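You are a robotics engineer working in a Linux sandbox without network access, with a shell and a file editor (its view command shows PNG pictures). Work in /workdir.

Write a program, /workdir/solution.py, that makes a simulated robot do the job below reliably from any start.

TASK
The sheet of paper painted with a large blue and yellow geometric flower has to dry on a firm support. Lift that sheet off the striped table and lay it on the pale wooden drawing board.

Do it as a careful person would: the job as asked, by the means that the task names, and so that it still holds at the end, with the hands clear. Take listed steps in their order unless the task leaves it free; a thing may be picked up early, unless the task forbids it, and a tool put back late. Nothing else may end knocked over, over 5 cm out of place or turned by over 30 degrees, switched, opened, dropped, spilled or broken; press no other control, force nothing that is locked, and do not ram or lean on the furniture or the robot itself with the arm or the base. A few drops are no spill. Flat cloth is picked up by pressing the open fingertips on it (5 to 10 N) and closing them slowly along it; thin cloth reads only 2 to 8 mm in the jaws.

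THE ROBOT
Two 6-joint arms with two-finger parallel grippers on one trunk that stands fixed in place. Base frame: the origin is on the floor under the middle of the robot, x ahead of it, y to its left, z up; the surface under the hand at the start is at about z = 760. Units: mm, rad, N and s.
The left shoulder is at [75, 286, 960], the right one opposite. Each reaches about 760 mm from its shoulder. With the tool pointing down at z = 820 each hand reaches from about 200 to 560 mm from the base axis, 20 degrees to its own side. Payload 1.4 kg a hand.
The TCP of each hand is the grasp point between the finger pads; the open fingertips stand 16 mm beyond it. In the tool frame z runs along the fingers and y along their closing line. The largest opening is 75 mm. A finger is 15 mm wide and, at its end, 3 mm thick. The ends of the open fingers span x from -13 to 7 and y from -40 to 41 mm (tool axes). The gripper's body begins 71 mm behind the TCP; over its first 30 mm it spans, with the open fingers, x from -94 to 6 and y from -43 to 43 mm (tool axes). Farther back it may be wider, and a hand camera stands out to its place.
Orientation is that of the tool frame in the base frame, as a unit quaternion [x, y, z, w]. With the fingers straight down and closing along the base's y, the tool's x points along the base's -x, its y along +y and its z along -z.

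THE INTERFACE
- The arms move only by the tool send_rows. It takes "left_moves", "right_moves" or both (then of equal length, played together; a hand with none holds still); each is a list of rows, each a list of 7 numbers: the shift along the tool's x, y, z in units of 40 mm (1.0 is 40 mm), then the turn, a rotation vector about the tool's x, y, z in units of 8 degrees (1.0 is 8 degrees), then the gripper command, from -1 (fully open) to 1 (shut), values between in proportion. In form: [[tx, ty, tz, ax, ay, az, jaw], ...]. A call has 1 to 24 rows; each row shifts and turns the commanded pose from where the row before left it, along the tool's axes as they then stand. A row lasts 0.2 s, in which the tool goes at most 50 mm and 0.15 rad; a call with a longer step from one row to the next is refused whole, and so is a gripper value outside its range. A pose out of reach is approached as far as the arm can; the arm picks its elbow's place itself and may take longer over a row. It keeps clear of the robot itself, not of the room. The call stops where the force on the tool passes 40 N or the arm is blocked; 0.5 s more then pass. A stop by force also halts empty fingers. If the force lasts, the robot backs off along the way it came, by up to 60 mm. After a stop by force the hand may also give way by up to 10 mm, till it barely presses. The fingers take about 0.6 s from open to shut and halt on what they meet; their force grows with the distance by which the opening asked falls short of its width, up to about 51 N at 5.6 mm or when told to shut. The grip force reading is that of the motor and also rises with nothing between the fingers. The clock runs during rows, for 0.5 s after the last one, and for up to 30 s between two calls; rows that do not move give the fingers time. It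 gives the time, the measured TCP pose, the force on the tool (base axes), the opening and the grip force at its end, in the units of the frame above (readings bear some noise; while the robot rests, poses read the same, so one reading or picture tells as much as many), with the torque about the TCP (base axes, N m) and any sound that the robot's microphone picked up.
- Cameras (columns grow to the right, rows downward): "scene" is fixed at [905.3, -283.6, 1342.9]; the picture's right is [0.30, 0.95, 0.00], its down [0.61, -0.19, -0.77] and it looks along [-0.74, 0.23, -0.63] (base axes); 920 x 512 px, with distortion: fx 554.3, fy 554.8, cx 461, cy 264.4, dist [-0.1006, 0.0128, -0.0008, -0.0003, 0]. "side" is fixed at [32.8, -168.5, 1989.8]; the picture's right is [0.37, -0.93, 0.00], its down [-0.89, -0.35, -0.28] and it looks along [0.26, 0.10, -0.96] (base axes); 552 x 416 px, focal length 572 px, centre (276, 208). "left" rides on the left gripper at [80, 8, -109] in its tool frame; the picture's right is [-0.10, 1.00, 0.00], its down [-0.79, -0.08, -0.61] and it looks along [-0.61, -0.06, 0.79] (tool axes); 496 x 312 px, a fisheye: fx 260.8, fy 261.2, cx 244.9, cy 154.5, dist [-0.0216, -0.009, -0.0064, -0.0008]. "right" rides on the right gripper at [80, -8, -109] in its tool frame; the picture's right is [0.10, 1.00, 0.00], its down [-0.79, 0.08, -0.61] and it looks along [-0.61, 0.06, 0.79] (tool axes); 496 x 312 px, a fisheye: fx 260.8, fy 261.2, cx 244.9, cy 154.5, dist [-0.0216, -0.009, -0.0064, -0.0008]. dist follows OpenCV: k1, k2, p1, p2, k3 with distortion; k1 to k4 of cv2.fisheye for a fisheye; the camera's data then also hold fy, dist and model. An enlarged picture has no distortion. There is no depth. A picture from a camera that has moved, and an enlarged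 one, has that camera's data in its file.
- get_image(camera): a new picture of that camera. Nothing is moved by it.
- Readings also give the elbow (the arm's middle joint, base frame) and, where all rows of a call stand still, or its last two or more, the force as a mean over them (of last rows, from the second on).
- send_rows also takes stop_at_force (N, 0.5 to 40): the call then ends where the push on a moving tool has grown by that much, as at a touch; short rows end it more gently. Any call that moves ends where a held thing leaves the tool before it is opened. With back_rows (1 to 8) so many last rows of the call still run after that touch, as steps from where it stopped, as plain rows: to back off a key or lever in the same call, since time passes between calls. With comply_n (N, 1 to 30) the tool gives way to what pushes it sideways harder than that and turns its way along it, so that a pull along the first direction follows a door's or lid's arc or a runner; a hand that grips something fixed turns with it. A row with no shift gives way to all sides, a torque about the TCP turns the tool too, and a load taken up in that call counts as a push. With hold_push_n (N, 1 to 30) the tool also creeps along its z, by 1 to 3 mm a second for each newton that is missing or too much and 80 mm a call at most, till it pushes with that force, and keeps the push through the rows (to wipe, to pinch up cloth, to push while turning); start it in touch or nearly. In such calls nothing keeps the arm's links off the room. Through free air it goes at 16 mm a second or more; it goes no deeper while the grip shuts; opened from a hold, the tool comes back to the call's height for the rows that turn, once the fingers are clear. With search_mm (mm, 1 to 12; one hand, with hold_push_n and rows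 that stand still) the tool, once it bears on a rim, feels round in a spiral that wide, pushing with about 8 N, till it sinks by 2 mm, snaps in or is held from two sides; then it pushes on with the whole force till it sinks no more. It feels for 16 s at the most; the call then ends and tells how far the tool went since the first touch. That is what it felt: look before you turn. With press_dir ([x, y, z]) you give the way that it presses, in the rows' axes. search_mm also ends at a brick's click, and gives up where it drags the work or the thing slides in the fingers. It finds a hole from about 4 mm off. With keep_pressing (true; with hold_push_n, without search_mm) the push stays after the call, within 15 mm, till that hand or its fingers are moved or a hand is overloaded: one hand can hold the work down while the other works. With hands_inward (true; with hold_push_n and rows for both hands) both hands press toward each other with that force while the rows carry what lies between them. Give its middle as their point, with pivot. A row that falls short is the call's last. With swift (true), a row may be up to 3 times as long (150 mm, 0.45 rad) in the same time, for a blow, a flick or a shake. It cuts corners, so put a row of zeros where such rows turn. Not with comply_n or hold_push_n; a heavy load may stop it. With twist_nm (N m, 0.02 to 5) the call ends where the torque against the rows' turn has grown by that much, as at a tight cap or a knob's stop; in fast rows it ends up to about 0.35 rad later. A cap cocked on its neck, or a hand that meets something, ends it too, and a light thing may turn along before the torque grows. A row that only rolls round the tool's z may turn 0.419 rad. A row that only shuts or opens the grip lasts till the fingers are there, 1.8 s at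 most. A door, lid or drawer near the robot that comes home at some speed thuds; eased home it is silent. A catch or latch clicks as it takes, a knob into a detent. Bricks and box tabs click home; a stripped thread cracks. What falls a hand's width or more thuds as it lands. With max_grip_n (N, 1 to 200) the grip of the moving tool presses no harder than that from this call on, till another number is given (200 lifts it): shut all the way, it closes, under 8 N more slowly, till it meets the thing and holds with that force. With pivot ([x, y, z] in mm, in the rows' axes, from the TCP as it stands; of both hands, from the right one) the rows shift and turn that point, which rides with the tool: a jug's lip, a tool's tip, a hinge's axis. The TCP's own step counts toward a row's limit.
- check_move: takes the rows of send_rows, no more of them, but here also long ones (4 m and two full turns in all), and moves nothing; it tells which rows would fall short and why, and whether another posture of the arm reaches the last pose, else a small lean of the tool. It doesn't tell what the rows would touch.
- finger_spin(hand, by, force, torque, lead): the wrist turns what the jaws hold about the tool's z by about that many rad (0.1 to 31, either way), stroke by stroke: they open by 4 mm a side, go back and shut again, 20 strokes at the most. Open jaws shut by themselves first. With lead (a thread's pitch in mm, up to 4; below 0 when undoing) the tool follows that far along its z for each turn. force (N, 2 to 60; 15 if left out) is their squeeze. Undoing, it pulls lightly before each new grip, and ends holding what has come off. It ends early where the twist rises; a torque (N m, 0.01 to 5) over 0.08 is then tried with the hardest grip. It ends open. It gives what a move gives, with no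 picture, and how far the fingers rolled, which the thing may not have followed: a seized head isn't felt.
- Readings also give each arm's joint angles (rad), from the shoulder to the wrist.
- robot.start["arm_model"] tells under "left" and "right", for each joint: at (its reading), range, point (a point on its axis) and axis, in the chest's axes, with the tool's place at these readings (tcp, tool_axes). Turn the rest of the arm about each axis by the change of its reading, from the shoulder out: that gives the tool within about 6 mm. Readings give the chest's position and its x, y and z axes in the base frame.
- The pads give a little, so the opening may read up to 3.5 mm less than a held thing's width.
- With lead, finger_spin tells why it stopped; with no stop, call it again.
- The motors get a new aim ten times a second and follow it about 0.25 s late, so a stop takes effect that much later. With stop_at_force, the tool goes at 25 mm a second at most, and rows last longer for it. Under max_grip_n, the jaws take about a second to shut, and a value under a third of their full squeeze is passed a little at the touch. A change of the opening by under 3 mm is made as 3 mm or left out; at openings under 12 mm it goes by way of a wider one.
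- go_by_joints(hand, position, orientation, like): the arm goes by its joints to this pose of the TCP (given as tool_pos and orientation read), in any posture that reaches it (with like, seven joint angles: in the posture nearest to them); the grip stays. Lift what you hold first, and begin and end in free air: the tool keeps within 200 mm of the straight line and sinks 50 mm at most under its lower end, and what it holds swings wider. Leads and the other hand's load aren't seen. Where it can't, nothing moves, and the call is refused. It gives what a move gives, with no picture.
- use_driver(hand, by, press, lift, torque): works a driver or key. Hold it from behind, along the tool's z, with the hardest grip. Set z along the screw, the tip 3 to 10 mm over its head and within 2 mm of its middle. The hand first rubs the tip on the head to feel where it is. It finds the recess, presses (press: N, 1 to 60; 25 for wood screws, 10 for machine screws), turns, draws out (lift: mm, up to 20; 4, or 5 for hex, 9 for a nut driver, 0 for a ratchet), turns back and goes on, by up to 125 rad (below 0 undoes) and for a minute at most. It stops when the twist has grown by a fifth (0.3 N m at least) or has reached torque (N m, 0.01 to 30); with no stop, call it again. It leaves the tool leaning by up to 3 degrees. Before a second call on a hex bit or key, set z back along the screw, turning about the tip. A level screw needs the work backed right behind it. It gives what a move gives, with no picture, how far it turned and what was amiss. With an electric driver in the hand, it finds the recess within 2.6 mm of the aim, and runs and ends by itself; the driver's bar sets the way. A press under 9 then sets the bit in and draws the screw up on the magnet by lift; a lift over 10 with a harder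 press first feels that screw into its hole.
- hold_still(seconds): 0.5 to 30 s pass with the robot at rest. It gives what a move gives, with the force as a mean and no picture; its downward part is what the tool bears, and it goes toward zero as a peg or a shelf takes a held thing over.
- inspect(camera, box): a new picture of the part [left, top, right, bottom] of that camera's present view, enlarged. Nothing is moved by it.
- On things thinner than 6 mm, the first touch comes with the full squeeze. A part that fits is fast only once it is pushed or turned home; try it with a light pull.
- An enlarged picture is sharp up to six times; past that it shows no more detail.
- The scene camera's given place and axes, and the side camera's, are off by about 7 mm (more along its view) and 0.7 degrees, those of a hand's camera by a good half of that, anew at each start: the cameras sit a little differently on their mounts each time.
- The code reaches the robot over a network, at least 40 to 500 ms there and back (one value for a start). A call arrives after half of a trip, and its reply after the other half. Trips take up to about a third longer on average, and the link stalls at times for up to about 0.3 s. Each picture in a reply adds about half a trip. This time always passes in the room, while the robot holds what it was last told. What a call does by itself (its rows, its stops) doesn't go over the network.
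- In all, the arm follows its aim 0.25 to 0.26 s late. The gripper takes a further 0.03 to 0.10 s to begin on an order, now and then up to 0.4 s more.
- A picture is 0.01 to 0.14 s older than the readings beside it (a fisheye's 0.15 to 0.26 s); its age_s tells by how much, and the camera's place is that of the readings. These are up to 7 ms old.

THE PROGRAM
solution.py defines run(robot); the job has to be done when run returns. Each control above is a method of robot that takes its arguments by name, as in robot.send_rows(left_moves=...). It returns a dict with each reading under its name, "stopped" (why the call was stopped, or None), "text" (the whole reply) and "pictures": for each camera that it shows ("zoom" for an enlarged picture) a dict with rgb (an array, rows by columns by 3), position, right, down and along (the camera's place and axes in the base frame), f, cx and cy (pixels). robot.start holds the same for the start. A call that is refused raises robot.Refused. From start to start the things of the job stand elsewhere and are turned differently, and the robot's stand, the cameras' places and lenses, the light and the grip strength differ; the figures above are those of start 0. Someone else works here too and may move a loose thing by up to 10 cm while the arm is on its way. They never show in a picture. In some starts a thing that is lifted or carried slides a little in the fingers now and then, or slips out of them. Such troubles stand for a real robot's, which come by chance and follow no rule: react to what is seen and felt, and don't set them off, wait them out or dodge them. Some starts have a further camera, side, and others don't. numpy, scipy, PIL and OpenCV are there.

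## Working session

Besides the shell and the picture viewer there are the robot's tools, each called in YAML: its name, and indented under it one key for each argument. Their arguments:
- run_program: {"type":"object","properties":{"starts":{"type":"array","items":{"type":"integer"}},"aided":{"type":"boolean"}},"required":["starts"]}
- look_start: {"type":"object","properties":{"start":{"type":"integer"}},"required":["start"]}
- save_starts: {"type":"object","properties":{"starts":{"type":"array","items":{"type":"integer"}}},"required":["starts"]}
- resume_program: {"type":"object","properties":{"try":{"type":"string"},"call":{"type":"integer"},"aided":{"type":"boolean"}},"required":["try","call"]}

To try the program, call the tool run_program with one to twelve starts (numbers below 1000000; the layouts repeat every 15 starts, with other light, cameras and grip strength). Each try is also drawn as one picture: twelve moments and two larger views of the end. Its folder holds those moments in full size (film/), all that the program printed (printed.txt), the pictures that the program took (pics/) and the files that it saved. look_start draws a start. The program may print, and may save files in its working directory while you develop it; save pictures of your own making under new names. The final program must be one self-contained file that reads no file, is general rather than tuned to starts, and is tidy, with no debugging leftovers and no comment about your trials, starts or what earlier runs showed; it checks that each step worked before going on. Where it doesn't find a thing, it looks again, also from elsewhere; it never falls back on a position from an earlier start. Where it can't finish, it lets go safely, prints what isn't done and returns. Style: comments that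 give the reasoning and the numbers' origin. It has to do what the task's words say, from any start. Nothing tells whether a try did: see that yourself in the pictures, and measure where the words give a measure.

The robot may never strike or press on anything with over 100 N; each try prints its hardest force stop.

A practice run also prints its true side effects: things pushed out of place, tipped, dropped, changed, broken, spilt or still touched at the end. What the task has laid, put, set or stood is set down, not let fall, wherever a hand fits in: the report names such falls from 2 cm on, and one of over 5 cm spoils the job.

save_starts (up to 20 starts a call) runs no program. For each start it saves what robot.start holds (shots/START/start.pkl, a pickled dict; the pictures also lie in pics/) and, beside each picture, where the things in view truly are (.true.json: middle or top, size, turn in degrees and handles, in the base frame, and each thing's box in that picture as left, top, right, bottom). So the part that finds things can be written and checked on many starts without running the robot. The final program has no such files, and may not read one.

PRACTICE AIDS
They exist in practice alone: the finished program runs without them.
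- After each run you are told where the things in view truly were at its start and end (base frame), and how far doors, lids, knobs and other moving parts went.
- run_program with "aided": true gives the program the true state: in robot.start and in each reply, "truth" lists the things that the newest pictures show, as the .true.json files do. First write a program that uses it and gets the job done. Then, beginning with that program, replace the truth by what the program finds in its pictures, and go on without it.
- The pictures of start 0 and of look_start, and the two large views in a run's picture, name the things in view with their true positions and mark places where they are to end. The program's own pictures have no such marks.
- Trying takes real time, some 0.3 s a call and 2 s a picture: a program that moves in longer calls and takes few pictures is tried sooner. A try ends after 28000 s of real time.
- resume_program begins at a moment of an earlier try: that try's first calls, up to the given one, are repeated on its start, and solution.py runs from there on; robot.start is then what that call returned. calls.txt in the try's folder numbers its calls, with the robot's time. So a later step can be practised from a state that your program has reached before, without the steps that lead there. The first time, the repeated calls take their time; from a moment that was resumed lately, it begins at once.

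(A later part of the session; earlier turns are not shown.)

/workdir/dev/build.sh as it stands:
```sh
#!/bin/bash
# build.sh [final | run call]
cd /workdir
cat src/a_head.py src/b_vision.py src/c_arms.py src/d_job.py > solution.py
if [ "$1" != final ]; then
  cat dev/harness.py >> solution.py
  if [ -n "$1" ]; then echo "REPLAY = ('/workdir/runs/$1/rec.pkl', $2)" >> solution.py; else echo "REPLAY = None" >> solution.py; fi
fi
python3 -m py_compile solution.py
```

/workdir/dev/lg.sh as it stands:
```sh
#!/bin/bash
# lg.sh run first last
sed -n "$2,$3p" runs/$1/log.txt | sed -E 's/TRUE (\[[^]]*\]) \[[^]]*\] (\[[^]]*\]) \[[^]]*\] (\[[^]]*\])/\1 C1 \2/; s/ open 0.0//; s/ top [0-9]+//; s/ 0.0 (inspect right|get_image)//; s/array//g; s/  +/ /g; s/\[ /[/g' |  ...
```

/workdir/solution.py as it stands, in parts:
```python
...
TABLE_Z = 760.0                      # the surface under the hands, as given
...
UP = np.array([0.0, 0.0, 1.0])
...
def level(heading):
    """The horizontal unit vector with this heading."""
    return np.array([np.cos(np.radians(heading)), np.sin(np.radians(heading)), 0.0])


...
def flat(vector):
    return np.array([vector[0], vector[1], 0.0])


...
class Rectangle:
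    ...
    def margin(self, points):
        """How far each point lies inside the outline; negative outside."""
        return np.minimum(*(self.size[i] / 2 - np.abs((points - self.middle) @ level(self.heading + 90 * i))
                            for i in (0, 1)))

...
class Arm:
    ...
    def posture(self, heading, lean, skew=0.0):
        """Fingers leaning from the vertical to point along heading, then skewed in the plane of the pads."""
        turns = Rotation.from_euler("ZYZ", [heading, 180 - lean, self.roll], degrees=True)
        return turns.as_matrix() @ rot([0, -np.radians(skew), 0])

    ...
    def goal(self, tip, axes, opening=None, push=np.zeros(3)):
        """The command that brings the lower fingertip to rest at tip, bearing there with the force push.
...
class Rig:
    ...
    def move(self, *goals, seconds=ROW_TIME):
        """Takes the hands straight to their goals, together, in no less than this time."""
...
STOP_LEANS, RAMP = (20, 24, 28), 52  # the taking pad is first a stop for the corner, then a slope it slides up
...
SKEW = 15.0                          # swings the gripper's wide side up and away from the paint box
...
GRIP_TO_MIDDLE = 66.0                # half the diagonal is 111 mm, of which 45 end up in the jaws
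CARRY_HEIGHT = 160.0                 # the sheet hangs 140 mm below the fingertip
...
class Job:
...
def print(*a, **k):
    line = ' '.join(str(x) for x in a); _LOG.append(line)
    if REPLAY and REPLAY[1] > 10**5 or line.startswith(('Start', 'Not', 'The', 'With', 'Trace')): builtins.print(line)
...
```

run_program:
  starts: [14,614,529]
  aided: true

```text
start 14: the program ran to its end; ended at 73 s after 63 calls; force stops 0; side effects: none; picture: runs/033_start14/film.png
truly, at the start (base frame, mm): flower painting middle [593.0, -20.0, 761.0], its own corners [[514.0, 62.0, 762.0], [525.0, -106.0, 763.0], [670.0, -100.0, 762.0], [664.0, 65.0, 762.0]], 0% lying open; drawing board middle [337.0, 221.0, 763.0], turned 84.0 degrees; paper towel middle [520.0, -195.0, 760.0], its own corners [[467.0, -114.0, 761.0], [440.0, -251.0, 760.0], [573.0, -277.0, 760.0], [599.0, -139.0, 761.0]], 0% lying open; mixing flap middle [540.0, -265.0, 772.0], turned to 180.0 degrees (shut 0.0, open 180.0); bronze pan middle [611.0, -175.0, 767.0], turned -90.0 degrees; copper pan middle [611.0, -191.0, 767.0], turned -90.0 degrees; deep gold pan middle [611.0, -207.0, 767.0], turned -90.0 degrees; pearl pink pan middle [611.0, -223.0, 767.0], turned -90.0 degrees; olive pan middle [633.0, -175.0, 767.0], turned -90.0 degrees; pale gold pan middle [611.0, -239.0, 767.0], turned -90.0 degrees; sap green pan middle [633.0, -191.0, 767.0], turned -90.0 degrees; forest green pan middle [633.0, -207.0, 767.0], turned -90.0 degrees; bright gold pan middle [611.0, -255.0, 767.0], turned -90.0 degrees; indigo pan middle [633.0, -223.0, 767.0], turned -90.0 degrees; silver pan middle [611.0, -271.0, 767.0], turned -90.0 degrees; viridian pan middle [633.0, -239.0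, 767.0], turned -90.0 degrees
truly, at the end (base frame, mm): flower painting middle [324.0, 235.0, 767.0], its own corners [[220.0, 189.0, 768.0], [382.0, 142.0, 769.0], [425.0, 280.0, 768.0], [268.0, 331.0, 768.0]], 0% lying open; drawing board middle [337.0, 221.0, 763.0], turned 84.0 degrees; paper towel middle [520.0, -195.0, 760.0], its own corners [[467.0, -114.0, 761.0], [440.0, -251.0, 760.0], [573.0, -277.0, 760.0], [599.0, -139.0, 761.0]], 0% lying open; mixing flap middle [540.0, -265.0, 772.0], turned to 180.0 degrees (shut 0.0, open 180.0); blank sheet middle [525.0, 540.0, 760.0], its own corners [[444.0, 617.0, 761.0], [456.0, 452.0, 761.0], [606.0, 463.0, 761.0], [594.0, 628.0, 761.0]], 0% lying open; pearl pink pan middle [611.0, -223.0, 767.0], turned -90.0 degrees; deep gold pan middle [611.0, -207.0, 767.0], turned -90.0 degrees; pale gold pan middle [611.0, -239.0, 767.0], turned -90.0 degrees; copper pan middle [611.0, -191.0, 767.0], turned -90.0 degrees; bright gold pan middle [611.0, -255.0, 767.0], turned -90.0 degrees; bronze pan middle [611.0, -175.0, 767.0], turned -90.0 degrees; silver pan middle [611.0, -271.0, 767.0], turned -90.0 degrees; pearl blue pan middle [610.0, -287.0, 767.0], turned -90.0 degrees; mixing dish middle [495.0, -460.0, 767.0], turned -87.0 degrees; pearl green pan middle [610.0, -303.0, 767.0], turned -90.0 degrees; indigo pan middle [633.0, -223.0, 767.0], turned -90.0 degrees
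truly, parts that move: mixing flap turns from 0 (shut) to 180 (open) degrees: 180 at the start, 180 to 180 on the way, 180 at the end
The fault: half 337
The pick: heading 47 pull 8 leans 20 45
The painting lies on the drawing board.

start 614: the program ran to its end; ended at 143 s after 107 calls; force stops 0; side effects: none; picture: runs/033_start614/film.png
truly, at the start (base frame, mm): flower painting middle [593.0, -20.0, 761.0], its own corners [[514.0, 62.0, 762.0], [525.0, -107.0, 763.0], [670.0, -100.0, 762.0], [664.0, 65.0, 762.0]], 0% lying open; drawing board middle [337.0, 221.0, 763.0], turned 84.0 degrees; paper towel middle [520.0, -195.0, 760.0], its own corners [[467.0, -114.0, 761.0], [440.0, -251.0, 760.0], [573.0, -277.0, 760.0], [599.0, -139.0, 761.0]], 0% lying open; mixing flap middle [540.0, -265.0, 772.0], turned to 180.0 degrees (shut 0.0, open 180.0); bronze pan middle [611.0, -175.0, 767.0], turned -90.0 degrees; copper pan middle [611.0, -191.0, 767.0], turned -90.0 degrees; deep gold pan middle [611.0, -207.0, 767.0], turned -90.0 degrees; olive pan middle [633.0, -175.0, 767.0], turned -90.0 degrees; pearl pink pan middle [611.0, -223.0, 767.0], turned -90.0 degrees; sap green pan middle [633.0, -191.0, 767.0], turned -90.0 degrees; pale gold pan middle [611.0, -239.0, 767.0], turned -90.0 degrees; forest green pan middle [633.0, -207.0, 767.0], turned -90.0 degrees; bright gold pan middle [611.0, -255.0, 767.0], turned -90.0 degrees; indigo pan middle [633.0, -223.0, 767.0], turned -90.0 degrees; silver pan middle [610.0, -271.0, 767.0], turned -90.0 degrees; black pan middle [662.0, -175.0, 767.0], turned -90.0 degrees
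truly, at the end (base frame, mm): flower painting middle [341.0, 226.0, 767.0], its own corners [[229.0, 248.0, 768.0], [335.0, 116.0, 769.0], [450.0, 205.0, 768.0], [350.0, 337.0, 768.0]], 0% lying open; drawing board middle [337.0, 221.0, 763.0], turned 84.0 degrees; paper towel middle [520.0, -195.0, 760.0], its own corners [[467.0, -114.0, 761.0], [440.0, -251.0, 760.0], [573.0, -277.0, 760.0], [599.0, -139.0, 761.0]], 0% lying open; mixing flap middle [540.0, -265.0, 772.0], turned to 180.0 degrees (shut 0.0, open 180.0); blank sheet middle [525.0, 540.0, 760.0], its own corners [[445.0, 617.0, 761.0], [456.0, 452.0, 761.0], [606.0, 463.0, 761.0], [594.0, 627.0, 761.0]], 0% lying open; pearl pink pan middle [611.0, -223.0, 767.0], turned -90.0 degrees; deep gold pan middle [611.0, -207.0, 767.0], turned -90.0 degrees; pale gold pan middle [611.0, -239.0, 767.0], turned -90.0 degrees; copper pan middle [611.0, -191.0, 767.0], turned -90.0 degrees; bright gold pan middle [611.0, -255.0, 767.0], turned -90.0 degrees; bronze pan middle [611.0, -175.0, 767.0], turned -90.0 degrees; silver pan middle [610.0, -271.0, 767.0], turned -90.0 degrees; pearl blue pan middle [610.0, -287.0, 767.0], turned -90.0 degrees; mixing dish middle [495.0, -460.0, 767.0], turned -87.0 degrees; pearl green pan middle [610.0, -303.0, 767.0], turned -90.0 degrees; indigo pan middle [633.0, -223.0, 767.0], turned -90.0 degrees
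truly, parts that move: mixing flap turns from 0 (shut) to 180 (open) degrees: 180 at the start, 180 to 180 on the way, 180 at the end
The fault: half 337
The pick: heading 48 pull 8 leans 20 45
Starting over: the corner does not ride up the pad
The pick: heading 48 pull 16 leans 20 45
Starting over: the painting is not in the jaws
The slide [440.4 118.9 766. ] [-118.8  118.2    0. ]
The painting lies on the drawing board.

start 529: the program ran to its end; ended at 100 s after 79 calls; force stops 0; side effects: none; picture: runs/033_start529/film.png
truly, at the start (base frame, mm): flower painting middle [643.0, -70.0, 761.0], its own corners [[564.0, 12.0, 762.0], [575.0, -156.0, 763.0], [720.0, -150.0, 762.0], [714.0, 15.0, 762.0]], 0% lying open; drawing board middle [375.0, 212.0, 763.0], turned 90.0 degrees; paper towel middle [570.0, -245.0, 760.0], its own corners [[517.0, -164.0, 761.0], [490.0, -301.0, 760.0], [623.0, -327.0, 760.0], [649.0, -189.0, 761.0]], 0% lying open; brush drawer middle [396.0, 290.0, 648.0], slid to 0.0 (shut 0.0, open 300.0); mixing flap middle [590.0, -315.0, 772.0], turned to 180.0 degrees (shut 0.0, open 180.0); bronze pan middle [661.0, -225.0, 767.0], turned -90.0 degrees; copper pan middle [661.0, -241.0, 767.0], turned -90.0 degrees; deep gold pan middle [661.0, -257.0, 767.0], turned -90.0 degrees; olive pan middle [683.0, -225.0, 767.0], turned -90.0 degrees; pearl pink pan middle [661.0, -273.0, 767.0], turned -90.0 degrees; sap green pan middle [683.0, -241.0, 767.0], turned -90.0 degrees; pale gold pan middle [661.0, -289.0, 767.0], turned -90.0 degrees; forest green pan middle [683.0, -257.0, 767.0], turned -90.0 degrees; bright gold pan middle [661.0, -305.0, 767.0], turned -90.0 degrees; blank sheet middle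 [575.0, 490.0, 760.0], its own corners [[494.0, 567.0, 761.0], [506.0, 402.0, 761.0], [656.0, 413.0, 761.0], [644.0, 578.0, 761.0]], 0% lying open; indigo pan middle [683.0, -273.0, 767.0], turned -90.0 degrees
truly, at the end (base frame, mm): flower painting middle [384.0, 208.0, 767.0], its own corners [[280.0, 164.0, 768.0], [441.0, 114.0, 769.0], [486.0, 252.0, 768.0], [330.0, 305.0, 768.0]], 0% lying open; drawing board middle [375.0, 212.0, 763.0], turned 90.0 degrees; paper towel middle [570.0, -245.0, 760.0], its own corners [[517.0, -164.0, 761.0], [490.0, -301.0, 760.0], [623.0, -327.0, 760.0], [649.0, -189.0, 761.0]], 0% lying open; brush drawer middle [396.0, 290.0, 648.0], slid to 0.0 (shut 0.0, open 300.0); mixing flap middle [590.0, -315.0, 772.0], turned to 180.0 degrees (shut 0.0, open 180.0); blank sheet middle [575.0, 490.0, 760.0], its own corners [[494.0, 567.0, 761.0], [506.0, 402.0, 761.0], [656.0, 413.0, 761.0], [644.0, 578.0, 761.0]], 0% lying open; bronze pan middle [661.0, -225.0, 767.0], turned -90.0 degrees; copper pan middle [661.0, -241.0, 767.0], turned -90.0 degrees; deep gold pan middle [661.0, -257.0, 767.0], turned -90.0 degrees; pearl pink pan middle [661.0, -273.0, 767.0], turned -90.0 degrees; pale gold pan middle [661.0, -289.0, 767.0], turned -90.0 degrees; bright gold pan middle [661.0, -305.0, 767.0], turned -90.0 degrees; silver pan middle [661.0, -321.0, 767.0], turned -90.0 degrees; pearl blue pan middle [660.0, -337.0, 767.0], turned -90.0 degrees; olive pan middle [683.0, -225.0, 767.0], turned -90.0 degrees; sap green pan middle [683.0, -241.0, 767.0], turned -90.0 degrees
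truly, parts that move: brush drawer slides from 0 (shut) to 300 (open) mm: 0 at the start, 0 to 0 on the way, 0 at the end; mixing flap turns from 0 (shut) to 180 (open) degrees: 180 at the start, 180 to 180 on the way, 180 at the end
The fault: off 375
The pick: heading 47 pull 8 leans 20 60
The slide [412.1  89.4 766. ] [-31.8 122.4   0. ]
The painting lies on the drawing board.
```

```bash
cd /workdir; dev/lg.sh 033_start614 1 75 190; ls runs/033_start614/pics | head -40; cat dev/mont.py
```

```text
The fault: half 337
[1] 2.1 R [332.2 -221.4 1016.4] F[2.6 1.8 1.8] w 74.9/0 L [330.5 324.9 994.7] F[3.2 0.2 0.3] w 74.9/0 
[2] scene [593 -20 761] C1 [525 -107 763]
sheet scene [590. -11.] 4; right [588. -24.] 2; left [589. -29.] 2; side [582. -13.] 2;
Stock [588. -18. 761.] [335. 221. 766.] -224.0
The pick: heading 48 pull 8 leans 20 45
[6] 9.2 R [521.7 -108.9 837.4] F[-0.4 -0.9 0.9] w 49.0/0 L [505.1 50. 907.9] F[-3.9 1.6 0.7] w 16.1/0 
[7] [593 -20 761] C1 [525 -107 763]
[8] scene [593 -20 761] C1 [525 -107 763]
sheet scene [589. -12.] 3; right [587. 0.] 4; left [595. -21.] -0; side [583. -14.] 2;
correct right [1.1 0. 8.7] [4.6 0.2 -1.4]
correct left [-6.7 6.7 19.2] [-0.5 -1. 2.9]
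[12] 14.0 L [615.4 0.5 784.3] F[-3.2 1.9 1.5] w 16.1/0 
[13] 15.6 L [625.4 -1.7 770.8] F[-5. 1.9 4.9] w 15.7/0 
[14] 17.3 L [628.5 8.9 769.6] F[-0.9 -1.9 3.5] w 15.7/0 
[15] 18.6 L [625.6 4.2 770.3] F[4.8 -0.3 1.5] w 15.7/0 
[16] 20.1 R [529.2 -83.9 794.8] F[-6.6 -2.8 0.9] w 49.0/0 
[17] [601 -15 761] C1 [533 -102 763]
corner [12.9 -11.7]
[18] 21.6 R [540.6 -90.3 787.9] F[-6.5 -1.6 0.8] w 49.0/0 
[19] 23.3 R [539.7 -87.4 778.1] F[0.6 -0.9 5.4] w 49.0/0 
[20] 24.7 R [539.4 -88.5 776.9] F[-7.4 -3.2 6.6] w 48.6/0 
[21] [601 -15 761] C1 [533 -102 763]
corner [7.5 0.7]
[22] 26.2 L [622.3 0.7 770.3] F[4.3 0.7 3. ] w 15.7/0 
[23] [598 -19 761] C1 [530 -106 763]
corner [2.8 -0.2]
[24] 27.8 L [620.9 -1.3 770.2] F[5.6 -0.7 1. ] w 15.7/0 
[25] [597 -21 761] C1 [529 -107 763]
corner [1.2 -0.3]
[26] 29.9 R [536.8 -91.7 779. ] F[5. 1.5 4.1] w 48.6/0 L [620.1 -2.1 770.2] F[7.1 -0.6 1.8] w 15.7/0 
[27] 31.9 R [533.4 -94.8 779.9] F[5.9 2.5 0.7] w 48.6/0 L [618.3 -5.2 770.1] F[2.3 0.8 2.5] w 15.7/0 
[28] 33.7 R [525.5 -99.9 779.6] F[2.6 2.4 3.9] w 48.6/0 L [615.4 -5.8 770.1] F[2.7 0.8 2.6] w 15.7/0 
[29] 35.0 L [614.1 -7.6 770.3] F[3.6 1.4 1.8] w 15.7/0 
[30] [590 -27 761] C1 [523 -113 763]
corner [-1. -1.]
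[31] 36.5 L [614. -8.1 770.1] F[5.9 0.4 2. ] w 15.7/0 
[32] [590 -27 761] C1 [523 -113 763]
corner [-1.4 -1. ]
Starting over: the corner does not ride up the pad
[33] 38.0 L [613.2 -4.9 771.2] F[-3.5 1.8 -2. ] w 15.7/0 
[34] 39.8 L [583.6 21.1 786.7] F[4.3 -2.9 -2.7] w 16.1/0 
[35] 40.9 L [582.6 20.2 854.3] F[0. -0.2 -2.6] w 16.1/0 
[36] 42.3 R [521.2 -102.1 781.4] F[2.1 1.3 -1.6] w 49.0/0 
[37] 44.2 R [484.4 -122.9 799. ] F[3.2 1.5 -3. ] w 49.0/0 
[38] 45.2 R [484.7 -122. 870.5] F[-0.5 -0.9 -3.8] w 49.0/0 
[39] 48.3 R [331.8 -224.1 1016.4] F[1.4 0.3 -2.2] w 73.1/0 L [324.7 323.5 996.5] F[3.4 -0.4 1.5] w 74.5/0 
[40] scene [590 -26 761] C1 [523 -113 763]
sheet scene [586. -16.] 4; right [583. -22.] 3; left [585. -38.] 3; side [578. -21.] 3;
Stock [584. -23. 761.] [336. 221. 766.] -220.0
The pick: heading 48 pull 16 leans 20 45
[44] 54.2 R [513.9 -114.8 834.8] F[-6.2 -2.3 0.8] w 50.0/0 L [502.5 42.4 911.1] F[2.2 -0.5 0. ] w 16.4/0 
[45] [590 -26 761] C1 [523 -113 763]
[46] scene [590 -26 761] C1 [523 -113 763]
sheet scene [586. -16.] 4; right [583. -4.] 5; left [591. -28.] 1; side [579. -20.] 3;
correct right [0.8 -0.6 8.7] [4.7 0.2 -1.4]
correct left [-6.1 7.6 21. ] [-1. -0.8 2.8]
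[50] 58.2 L [610.3 -5. 784.9] F[-9.1 3.1 3. ] w 16.4/0 
[51] 59.9 L [622. -9.3 771. ] F[3.9 -0.9 1.8] w 16.4/0 
[52] 61.6 L [631.1 8. 769.8] F[0.6 -2.3 3.4] w 16.1/0 
[53] 62.8 L [626.3 2.1 770.1] F[0.1 0.8 3.7] w 16.1/0 
[54] 64.3 R [533.5 -84.7 796.1] F[-0.2 -0.9 0.1] w 50.0/0 
[55] [609 -19 761] C1 [544 -108 763]
000_left.json
000_left.png
000_right.json
000_right.png
000_scene.json
000_scene.png
000_side.json
000_side.png
002_scene.json
002_scene.png
003_right.json
003_right.png
004_left.json
004_left.png
005_side.json
005_side.png
008_zoom.json
008_zoom.png
009_scene.json
009_scene.png
010_right.json
010_right.png
011_left.json
011_left.png
012_side.json
012_side.png
019_zoom.json
019_zoom.png
024_zoom.json
024_zoom.png
026_zoom.json
026_zoom.png
029_zoom.json
029_zoom.png
035_zoom.json
035_zoom.png
037_zoom.json
037_zoom.png
047_scene.json
047_scene.png
import sys,glob,cv2,numpy as np,os
def mont(files,out,cols=3,w=660):
    ims=[]
    for f in files:
        im=cv2.imread(f); h=int(w*0.63)
        s=min(w/im.shape[1],h/im.shape[0]); im=cv2.resize(im,None,fx=s,fy=s,interpolation=cv2.INTER_CUBIC if s>1 else cv2.INTER_AREA)
        o=np.zeros((h,w,3),np.uint8); o[:im.shape[0],:im.shape[1]]=im[:h,:w]
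        cv2.putText(o,os.path.basename(f)[:-4],(5,18),0,.6,(0,255,0),2); ims.append(o)
    while len(ims)%cols: ims.append(np.zeros_like(ims[0]))
    cv2.imwrite(out,np.vstack([np.hstack(ims[i:i+cols]) for i in range(0,len(ims),cols)]),[1,88])
if __name__=='__main__':
    run=sys.argv[1]; cols=int(sys.argv[2]) if len(sys.argv)>2 else 3; w=int(sys.argv[3]) if len(sys.argv)>3 else 560
    pat=sys.argv[4] if len(sys.argv)>4 else '*'
    fs=[f for f in sorted(glob.glob(f'{run}/pics/{pat}.png')) if not os.path.basename(f).startswith('000')]
    mont(fs,'dev/m.jpg',cols,w)
```

```bash
cd /workdir; python3 dev/mont.py runs/033_start614 3 520 '0[0-3]*zoom'; dev/lg.sh 033_start614 75 105 190; dev/lg.sh 033_start14 14 70 190
```

```text
[55] [609 -19 761] C1 [544 -108 763]
corner [14.3 -20.4]
[56] 65.8 R [553. -96.4 788.4] F[-7.7 -2.2 0.8] w 50.0/0 
[57] 67.5 R [553.3 -93.1 778.5] F[5.1 1.1 4.6] w 50.0/0 
[58] 69.0 R [553. -93.6 777.4] F[-7.8 -4.1 7.8] w 49.7/0 
[59] [608 -19 761] C1 [544 -108 763]
corner [5.7 3.1]
[60] 70.5 L [625.9 -1.1 769.8] F[-5.3 3.7 5.9] w 16.1/0 
[61] [608 -22 761] C1 [543 -110 763]
corner [3.6 2.8]
[62] 72.0 L [627. -3. 770.1] F[-6.1 3.1 5.8] w 16.1/0 
[63] [608 -23 761] C1 [542 -112 763]
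corner [2.9 1.8]
[64] 73.5 L [626.5 -5. 770.4] F[5.7 -0.2 1.9] w 16.1/0 
[65] [608 -25 761] C1 [542 -113 763]
corner [1. 1.2]
[66] 75.6 R [550.6 -97.6 779.5] F[6. 2.1 2.6] w 49.7/0 L [625.1 -5.6 770.3] F[5.7 0.6 3.2] w 16.1/0 
[67] 77.5 R [547.5 -99.7 779.9] F[4.4 1.3 2.8] w 49.7/0 L [622.1 -9.8 770.2] F[-0.7 1.8 3.5] w 16.1/0 
[68] 79.3 R [540.1 -104.6 779.6] F[4.3 1.8 2.6] w 49.7/0 L [621.9 -10.9 770.3] F[4.9 0.5 3.1] w 16.1/0 
[69] 80.6 L [617.9 -14. 770.1] F[3.2 0.9 1.2] w 16.1/0 
[70] [600 -35 761] C1 [533 -122 769]
corner [0.2 -9.7]
[71] 82.1 L [615.2 -18.6 770.6] F[7.7 -0.9 1.1] w 16.1/0 
[72] 83.9 R [542.6 -102.8 784.5] F[0.1 1.1 -3.7] w 50.0/0 
[73] 85.8 R [544.5 -99.3 787.9] F[0.2 -0.3 -3. ] w 14.0/0 
[74] 87.6 R [544.6 -98.9 788. ] F[-0.5 -1.5 -0.4] w 1.4/46 
[75] 89.0 L [619. -12.2 790.3] F[-0.6 -0.2 -3. ] w 16.4/0 
[76] 92.1 R [542.8 -101.6 919.6] F[-2.7 -0.3 -3.3] w 1.4/46 L [335.8 313.3 986. ] F[4.9 0.1 3.5] w 74.9/0 
[77] 94.5 R [441.6 20.5 928.9] F[-1.8 -0.6 -0.8] w 1.8/46 
[78] 101.4 R [441. 21.2 929.7] F[-0.4 -0.3 0.1] w 12.9/0 
[79] 103.1 R [440.9 21.3 929.9] F[-0.4 -1. -1.1] w 0.0/39 
sheet scene [598. -22.] 3; right [596. 1.] 4; left [602. -21.] 0; side [588. -18.] 2;
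correct right [-1.9 -4.7 18.7] [5.4 -0.4 -1.5]
correct left [-7.4 2.1 21.9] [-0.6 -0.8 2.1]
[12] 12.2 L [620.4 -2.1 783.4] F[-12. 3.8 3.4] w 16.3/0 
[13] 13.8 L [632.7 -3.5 770.3] F[-8.6 1.7 5.8] w 16.1/0 
[14] 15.4 L [636. 6.3 769.7] F[-4.3 -1.2 3.8] w 15.9/0 
[15] 16.6 L [632.4 0.8 770. ] F[2.3 0.3 2.4] w 15.9/0 
[16] 18.1 R [537.6 -81.6 784.4] F[-7.8 -3.2 0.5] w 49.0/0 
[17] [605 -16 761] C1 [533 -99 763]
corner [9.9 -11.2]
[18] 19.5 R [547.3 -87.9 778.2] F[-7.3 -1.8 2.1] w 49.0/0 
[19] 21.1 R [546.1 -85.8 777.5] F[1.5 -1.1 9.3] w 49.0/0 
[20] 22.5 R [545.5 -86. 777. ] F[-8.4 -3.4 8.2] w 48.8/0 
[21] [604 -16 761] C1 [532 -99 763]
corner [2.9 6.1]
[22] 23.9 R [534.6 -83.2 782. ] F[12.6 4.2 -2.9] w 49.0/0 
[23] 25.5 R [536.8 -84.6 777.8] F[-8.9 -3.2 4.1] w 49.0/0 
[24] 26.9 R [535.1 -82.7 777.1] F[-6.9 -2.7 7. ] w 48.8/0 
[25] [604 -16 761] C1 [532 -99 763]
corner [6.9 -2.9]
[26] 28.3 L [630. 0.5 769.9] F[6. -1.7 2.6] w 15.9/0 
[27] [603 -17 761] C1 [531 -100 763]
corner [6.1 -2.6]
[28] 29.7 L [626.9 -0.3 769.9] F[6.7 -1.2 2.2] w 15.9/0 
[29] [600 -18 761] C1 [528 -101 763]
corner [3.5 -1.2]
[30] 31.2 L [624.3 -0.7 769.9] F[7.3 -2. 1.9] w 15.9/0 
[31] [597 -18 761] C1 [526 -101 763]
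corner [1.7 0.1]
[32] 32.6 L [623.9 -1.7 770. ] F[4.7 -0.6 2.9] w 16.1/0 
[33] [597 -18 761] C1 [525 -102 763]
corner [1. 0.1]
[34] 34.6 R [532.7 -85.2 779.5] F[4.2 0.7 4.1] w 48.8/0 L [623.1 -2.5 770.1] F[5.4 1. 2.5] w 16.1/0 
[35] 36.4 R [528.8 -87.4 780. ] F[8. 2.8 0.7] w 48.8/0 L [619.3 -6.7 770. ] F[5.2 -0.1 3.8] w 15.9/0 
[36] 38.2 R [522.6 -93.5 779.6] F[4. 2.5 2.9] w 48.6/0 L [617.8 -8.4 770.3] F[1.7 0.3 2.6] w 15.9/0 
[37] 39.4 L [614.6 -11.8 770. ] F[4.6 -0.8 2.2] w 16.1/0 
[38] [588 -28 761] C1 [515 -111 770]
corner [0.5 -9.9]
[39] 40.9 L [610.2 -16.4 770.5] F[9.1 -3.2 -0.5] w 15.9/0 
[40] 42.7 R [523.6 -89.6 783.7] F[-2.1 -0.7 -3. ] w 49.0/0 
[41] 44.5 R [527.8 -86.3 787.8] F[-2.6 -1.4 -1.5] w 14.2/0 
[42] 45.9 R [529.1 -86. 789.1] F[-0.4 -0.1 0.4] w 1.6/50 
[43] 47.3 L [613.5 -10.3 792.4] F[4.8 -1.7 -3.2] w 16.3/0 
[44] 50.4 R [529.2 -86.9 917.6] F[-0.3 0.2 -3.7] w 1.6/50 L [332.9 321.3 985.9] F[1.2 -0.6 0.3] w 75.0/0 
[45] 52.6 R [437.2 28.9 920. ] F[-1.9 -1.3 0. ] w 1.6/50 
[46] 54.2 R [437. 30. 921.1] F[-1.5 -1.9 0. ] w 11.5/0 
[47] 56.4 R [437.1 30. 921.1] F[-1.6 -1.5 0.6] w 1.3/50 
[48] scene [453 92 849] C1 [437 20 930]
[51] 60.4 R [372.6 157.8 919.9] F[-11.9 -8.9 -0.3] w 1.3/50 
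[52] scene [334 218 846] C1 [377 152 924]
[55] 64.4 R [375.5 155.3 793.3] F[0.9 0.7 1.7] w 1.3/50 
```

View /workdir/dev/m.jpg

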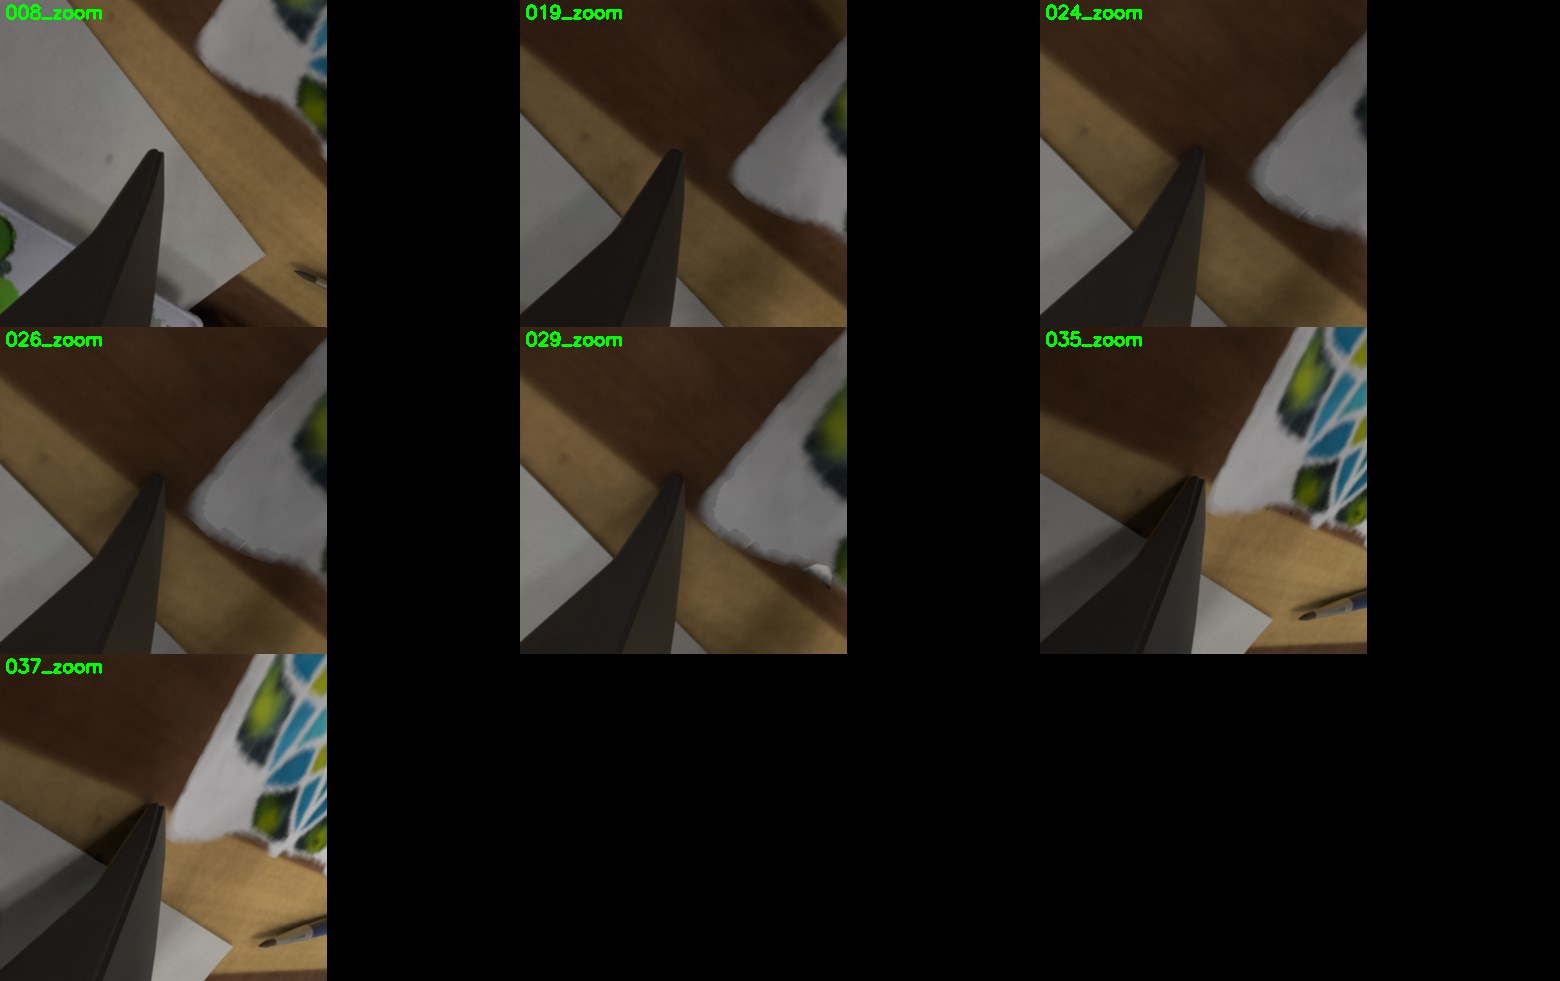

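```bash
cd /workdir; cat > dev/faults3.py <<'E'

# ---- injected fault (development only): the first set-down leaves the sheet partly on the board
_run2 = run
def run(robot):
    t = {t['name']: t for t in robot.start['truth']}
    origin = np.array(t['flower painting']['centre'], float)
    want = -35 - round(t['drawing board']['centre'][0]) % 3 * 12
    print('The fault: part on board', want)
    done = []
    carry = Job.carry
    def carry2(j):
        spot = carry(j)
        if done: return spot
        done.append(1)
        way = flat(origin - j.board.middle); way /= np.linalg.norm(way)
        d = next(d for d in range(400) if j.board.margin(j.board.middle + way * d) < want)
        j.heading = 70
        spot = j.board.middle + way * d - level(70) * GRIP_TO_MIDDLE
        j.rig.move(j.taker.goal(flat(spot) + UP * (TABLE_Z + CARRY_HEIGHT), j.taker.posture(70, RAMP, SKEW)), seconds=2.4)
        return spot
    Job.carry = carry2
    _run2(robot)
E
dev/build.sh && cat dev/faults3.py >> solution.py && python3 -m py_compile solution.py && echo ok
```

```text
ok
```

run_program:
  starts: [14,4,201,2]
  aided: true

```text
start 14: the program ran to its end; ended at 157 s after 128 calls; force stops 0; side effects: none; picture: runs/034_start14/film.png
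truly, at the start (base frame, mm): flower painting middle [593.0, -20.0, 761.0], its own corners [[514.0, 62.0, 762.0], [525.0, -106.0, 763.0], [670.0, -100.0, 762.0], [664.0, 65.0, 762.0]], 0% lying open; drawing board middle [337.0, 221.0, 763.0], turned 84.0 degrees; paper towel middle [520.0, -195.0, 760.0], its own corners [[467.0, -114.0, 761.0], [440.0, -251.0, 760.0], [573.0, -277.0, 760.0], [599.0, -139.0, 761.0]], 0% lying open; mixing flap middle [540.0, -265.0, 772.0], turned to 180.0 degrees (shut 0.0, open 180.0); bronze pan middle [611.0, -175.0, 767.0], turned -90.0 degrees; copper pan middle [611.0, -191.0, 767.0], turned -90.0 degrees; deep gold pan middle [611.0, -207.0, 767.0], turned -90.0 degrees; pearl pink pan middle [611.0, -223.0, 767.0], turned -90.0 degrees; olive pan middle [633.0, -175.0, 767.0], turned -90.0 degrees; pale gold pan middle [611.0, -239.0, 767.0], turned -90.0 degrees; sap green pan middle [633.0, -191.0, 767.0], turned -90.0 degrees; forest green pan middle [633.0, -207.0, 767.0], turned -90.0 degrees; bright gold pan middle [611.0, -255.0, 767.0], turned -90.0 degrees; indigo pan middle [633.0, -223.0, 767.0], turned -90.0 degrees; silver pan middle [611.0, -271.0, 767.0], turned -90.0 degrees; viridian pan middle [633.0, -239.0, 767.0], turned -90.0 degrees
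truly, at the end (base frame, mm): flower painting middle [325.0, 220.0, 767.0], its own corners [[224.0, 166.0, 768.0], [390.0, 132.0, 769.0], [422.0, 273.0, 768.0], [262.0, 312.0, 768.0]], 0% lying open; drawing board middle [337.0, 221.0, 763.0], turned 84.0 degrees; paper towel middle [520.0, -195.0, 760.0], its own corners [[467.0, -114.0, 761.0], [440.0, -251.0, 760.0], [573.0, -277.0, 760.0], [599.0, -139.0, 761.0]], 0% lying open; mixing flap middle [540.0, -265.0, 772.0], turned to 180.0 degrees (shut 0.0, open 180.0); blank sheet middle [525.0, 540.0, 760.0], its own corners [[444.0, 617.0, 761.0], [456.0, 452.0, 761.0], [606.0, 463.0, 761.0], [594.0, 628.0, 761.0]], 0% lying open; pearl pink pan middle [611.0, -223.0, 767.0], turned -90.0 degrees; deep gold pan middle [611.0, -207.0, 767.0], turned -90.0 degrees; pale gold pan middle [611.0, -239.0, 767.0], turned -90.0 degrees; copper pan middle [611.0, -191.0, 767.0], turned -90.0 degrees; bright gold pan middle [611.0, -255.0, 767.0], turned -90.0 degrees; bronze pan middle [611.0, -175.0, 767.0], turned -90.0 degrees; silver pan middle [611.0, -271.0, 767.0], turned -90.0 degrees; pearl blue pan middle [610.0, -287.0, 767.0], turned -90.0 degrees; pearl green pan middle [610.0, -303.0, 767.0], turned -90.0 degrees; mixing dish middle [495.0, -460.0, 767.0], turned -87.0 degrees; forest green pan middle [633.0, -207.0, 767.0], turned -90.0 degrees
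truly, parts that move: mixing flap turns from 0 (shut) to 180 (open) degrees: 180 at the start, 180 to 180 on the way, 180 at the end
The fault: part on board -47
The pick: heading 47 pull 8 leans 20 45
The slide [523.5  74.2 760. ] [ 60. -30.   0.]
The pick: heading 65 pull 16 leans 24 45
The painting lies on the drawing board.

start 4: the program ran to its end; ended at 165 s after 120 calls; force stops 0; side effects: none; picture: runs/034_start4/film.png
truly, at the start (base frame, mm): flower painting middle [643.0, -70.0, 761.0], its own corners [[564.0, 12.0, 762.0], [575.0, -157.0, 763.0], [720.0, -150.0, 762.0], [714.0, 15.0, 762.0]], 0% lying open; drawing board middle [375.0, 212.0, 763.0], turned 90.0 degrees; brush drawer middle [396.0, 290.0, 648.0], slid to 0.0 (shut 0.0, open 300.0); blank sheet middle [575.0, 490.0, 760.0], its own corners [[495.0, 567.0, 761.0], [506.0, 402.0, 761.0], [656.0, 413.0, 761.0], [644.0, 577.0, 761.0]], 0% lying open; paper towel middle [570.0, -245.0, 760.0], its own corners [[517.0, -164.0, 761.0], [490.0, -301.0, 760.0], [623.0, -327.0, 760.0], [649.0, -189.0, 761.0]], 0% lying open; kneaded eraser middle [764.0, 108.0, 766.0]; mixing flap middle [590.0, -315.0, 772.0], turned to 180.0 degrees (shut 0.0, open 180.0)
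truly, at the end (base frame, mm): flower painting middle [370.0, 201.0, 767.0], its own corners [[271.0, 145.0, 768.0], [437.0, 114.0, 769.0], [467.0, 255.0, 768.0], [305.0, 291.0, 768.0]], 0% lying open; drawing board middle [375.0, 212.0, 763.0], turned 90.0 degrees; paper towel middle [570.0, -245.0, 760.0], its own corners [[517.0, -164.0, 761.0], [490.0, -301.0, 760.0], [623.0, -327.0, 760.0], [649.0, -189.0, 761.0]], 0% lying open; brush drawer middle [396.0, 290.0, 648.0], slid to 0.0 (shut 0.0, open 300.0); mixing flap middle [590.0, -315.0, 772.0], turned to 180.0 degrees (shut 0.0, open 180.0); blank sheet middle [575.0, 490.0, 760.0], its own corners [[495.0, 567.0, 761.0], [506.0, 402.0, 761.0], [656.0, 413.0, 761.0], [644.0, 577.0, 761.0]], 0% lying open; bronze pan middle [661.0, -225.0, 767.0], turned -90.0 degrees; copper pan middle [661.0, -241.0, 767.0], turned -90.0 degrees; deep gold pan middle [661.0, -257.0, 767.0], turned -90.0 degrees; pearl pink pan middle [661.0, -273.0, 767.0], turned -90.0 degrees; pale gold pan middle [661.0, -289.0, 767.0], turned -90.0 degrees; bright gold pan middle [661.0, -305.0, 767.0], turned -90.0 degrees; silver pan middle [660.0, -321.0, 767.0], turned -90.0 degrees; pearl blue pan middle [660.0, -337.0, 767.0], turned -90.0 degrees; olive pan middle [683.0, -225.0, 767.0], turned -90.0 degrees; sap green pan middle [683.0, -241.0, 767.0], turned -90.0 degrees
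truly, parts that move: brush drawer slides from 0 (shut) to 300 (open) mm: 0 at the start, 0 to 0 on the way, 0 at the end; mixing flap turns from 0 (shut) to 180 (open) degrees: 180 at the start, 180 to 180 on the way, 180 at the end
The fault: part on board -35
The pick: heading 47 pull 8 leans 20 60
The slide [557.2  39.7 760. ] [ 30. -90.   0.]
The pick: heading 68 pull 0 leans 20 45
The painting lies on the drawing board.

start 201: the program ran to its end; ended at 183 s after 134 calls; force stops 0; side effects: none; picture: runs/034_start201/film.png
truly, at the start (base frame, mm): flower painting middle [593.0, -70.0, 761.0], its own corners [[514.0, 12.0, 762.0], [525.0, -157.0, 763.0], [670.0, -150.0, 762.0], [664.0, 15.0, 762.0]], 0% lying open; drawing board middle [338.0, 184.0, 763.0], turned 4.0 degrees; paper towel middle [520.0, -245.0, 760.0], its own corners [[467.0, -164.0, 761.0], [440.0, -301.0, 760.0], [573.0, -327.0, 760.0], [599.0, -189.0, 761.0]], 0% lying open; mixing flap middle [540.0, -315.0, 772.0], turned to 180.0 degrees (shut 0.0, open 180.0); bronze pan middle [611.0, -225.0, 767.0], turned -90.0 degrees; copper pan middle [611.0, -241.0, 767.0], turned -90.0 degrees; deep gold pan middle [611.0, -257.0, 767.0], turned -90.0 degrees; pearl pink pan middle [611.0, -273.0, 767.0], turned -90.0 degrees; olive pan middle [633.0, -225.0, 767.0], turned -90.0 degrees; pan tray middle [647.0, -315.0, 768.0], turned -90.0 degrees
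truly, at the end (base frame, mm): flower painting middle [330.0, 183.0, 767.0], its own corners [[229.0, 131.0, 768.0], [394.0, 93.0, 769.0], [429.0, 233.0, 768.0], [269.0, 275.0, 768.0]], 0% lying open; drawing board middle [338.0, 184.0, 763.0], turned 4.0 degrees; paper towel middle [520.0, -245.0, 760.0], its own corners [[467.0, -164.0, 761.0], [440.0, -301.0, 760.0], [573.0, -327.0, 760.0], [599.0, -189.0, 761.0]], 0% lying open; mixing flap middle [540.0, -315.0, 772.0], turned to 180.0 degrees (shut 0.0, open 180.0); blank sheet middle [525.0, 490.0, 760.0], its own corners [[445.0, 567.0, 761.0], [456.0, 402.0, 761.0], [606.0, 413.0, 761.0], [594.0, 577.0, 761.0]], 0% lying open; bronze pan middle [611.0, -225.0, 767.0], turned -90.0 degrees; copper pan middle [611.0, -241.0, 767.0], turned -90.0 degrees; deep gold pan middle [611.0, -257.0, 767.0], turned -90.0 degrees; pearl pink pan middle [611.0, -273.0, 767.0], turned -90.0 degrees; pale gold pan middle [611.0, -289.0, 767.0], turned -90.0 degrees; bright gold pan middle [611.0, -305.0, 767.0], turned -90.0 degrees; silver pan middle [610.0, -321.0, 767.0], turned -90.0 degrees; olive pan middle [633.0, -225.0, 767.0], turned -90.0 degrees; pearl blue pan middle [610.0, -337.0, 767.0], turned -90.0 degrees; sap green pan middle [633.0, -241.0, 767.0], turned -90.0 degrees; forest green pan middle [633.0, -257.0, 767.0], turned -90.0 degrees
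truly, parts that move: mixing flap turns from 0 (shut) to 180 (open) degrees: 180 at the start, 180 to 180 on the way, 180 at the end
The fault: part on board -59
The pick: heading 47 pull 8 leans 20 45
The slide [521.3  -4.8 760. ] [ 30. -30.   0.]
The slide [546.2 -21.  760. ] [  0. -15.   0.]
The pick: heading 68 pull 0 leans 20 45
The painting lies on the drawing board.

start 2: the program ran to its end; ended at 157 s after 127 calls; force stops 0; side effects: none; picture: runs/034_start2/film.png
truly, at the start (base frame, mm): flower painting middle [593.0, -70.0, 761.0], its own corners [[514.0, 12.0, 762.0], [525.0, -157.0, 763.0], [670.0, -150.0, 762.0], [664.0, 15.0, 762.0]], 0% lying open; drawing board middle [272.0, 78.0, 763.0], turned 99.0 degrees; paper towel middle [520.0, -245.0, 760.0], its own corners [[467.0, -164.0, 761.0], [440.0, -301.0, 760.0], [573.0, -327.0, 760.0], [599.0, -189.0, 761.0]], 0% lying open; mixing flap middle [540.0, -315.0, 772.0], turned to 180.0 degrees (shut 0.0, open 180.0); kneaded eraser middle [714.0, 108.0, 766.0]; bronze pan middle [611.0, -225.0, 767.0], turned -90.0 degrees; copper pan middle [611.0, -241.0, 767.0], turned -90.0 degrees; blank sheet middle [525.0, 490.0, 760.0], its own corners [[445.0, 567.0, 761.0], [456.0, 402.0, 761.0], [606.0, 413.0, 761.0], [594.0, 577.0, 761.0]], 0% lying open; deep gold pan middle [611.0, -257.0, 767.0], turned -90.0 degrees; pearl pink pan middle [611.0, -273.0, 767.0], turned -90.0 degrees; pale gold pan middle [611.0, -289.0, 767.0], turned -90.0 degrees; olive pan middle [633.0, -225.0, 767.0], turned -90.0 degrees; bright gold pan middle [611.0, -305.0, 767.0], turned -90.0 degrees; sap green pan middle [633.0, -241.0, 767.0], turned -90.0 degrees; round brush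 middle [750.0, 244.0, 764.0], turned -2.0 degrees; forest green pan middle [633.0, -257.0, 767.0], turned -90.0 degrees
truly, at the end (base frame, mm): flower painting middle [264.0, 73.0, 767.0], its own corners [[169.0, 11.0, 768.0], [337.0, -9.0, 769.0], [357.0, 134.0, 768.0], [194.0, 159.0, 768.0]], 0% lying open; drawing board middle [272.0, 78.0, 763.0], turned 99.0 degrees; paper towel middle [520.0, -245.0, 760.0], its own corners [[467.0, -164.0, 761.0], [440.0, -301.0, 760.0], [573.0, -327.0, 760.0], [599.0, -189.0, 761.0]], 0% lying open; mixing flap middle [540.0, -315.0, 772.0], turned to 180.0 degrees (shut 0.0, open 180.0); blank sheet middle [525.0, 490.0, 760.0], its own corners [[445.0, 567.0, 761.0], [456.0, 402.0, 761.0], [606.0, 413.0, 761.0], [594.0, 577.0, 761.0]], 0% lying open; bronze pan middle [611.0, -225.0, 767.0], turned -90.0 degrees; copper pan middle [611.0, -241.0, 767.0], turned -90.0 degrees; deep gold pan middle [611.0, -257.0, 767.0], turned -90.0 degrees; pearl pink pan middle [611.0, -273.0, 767.0], turned -90.0 degrees; pale gold pan middle [611.0, -289.0, 767.0], turned -90.0 degrees; bright gold pan middle [611.0, -305.0, 767.0], turned -90.0 degrees; silver pan middle [610.0, -321.0, 767.0], turned -90.0 degrees; pearl blue pan middle [610.0, -337.0, 767.0], turned -90.0 degrees; olive pan middle [633.0, -225.0, 767.0], turned -90.0 degrees; sap green pan middle [633.0, -241.0, 767.0], turned -90.0 degrees; forest green pan middle [633.0, -257.0, 767.0], turned -90.0 degrees
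truly, parts that move: mixing flap turns from 0 (shut) to 180 (open) degrees: 180 at the start, 180 to 180 on the way, 180 at the end
The fault: part on board -59
The pick: heading 47 pull 8 leans 20 45
The slide [481.4  -8.7 760. ] [60.  0.  0.]
The pick: heading 75 pull 16 leans 20 45
The painting lies on the drawing board.
```

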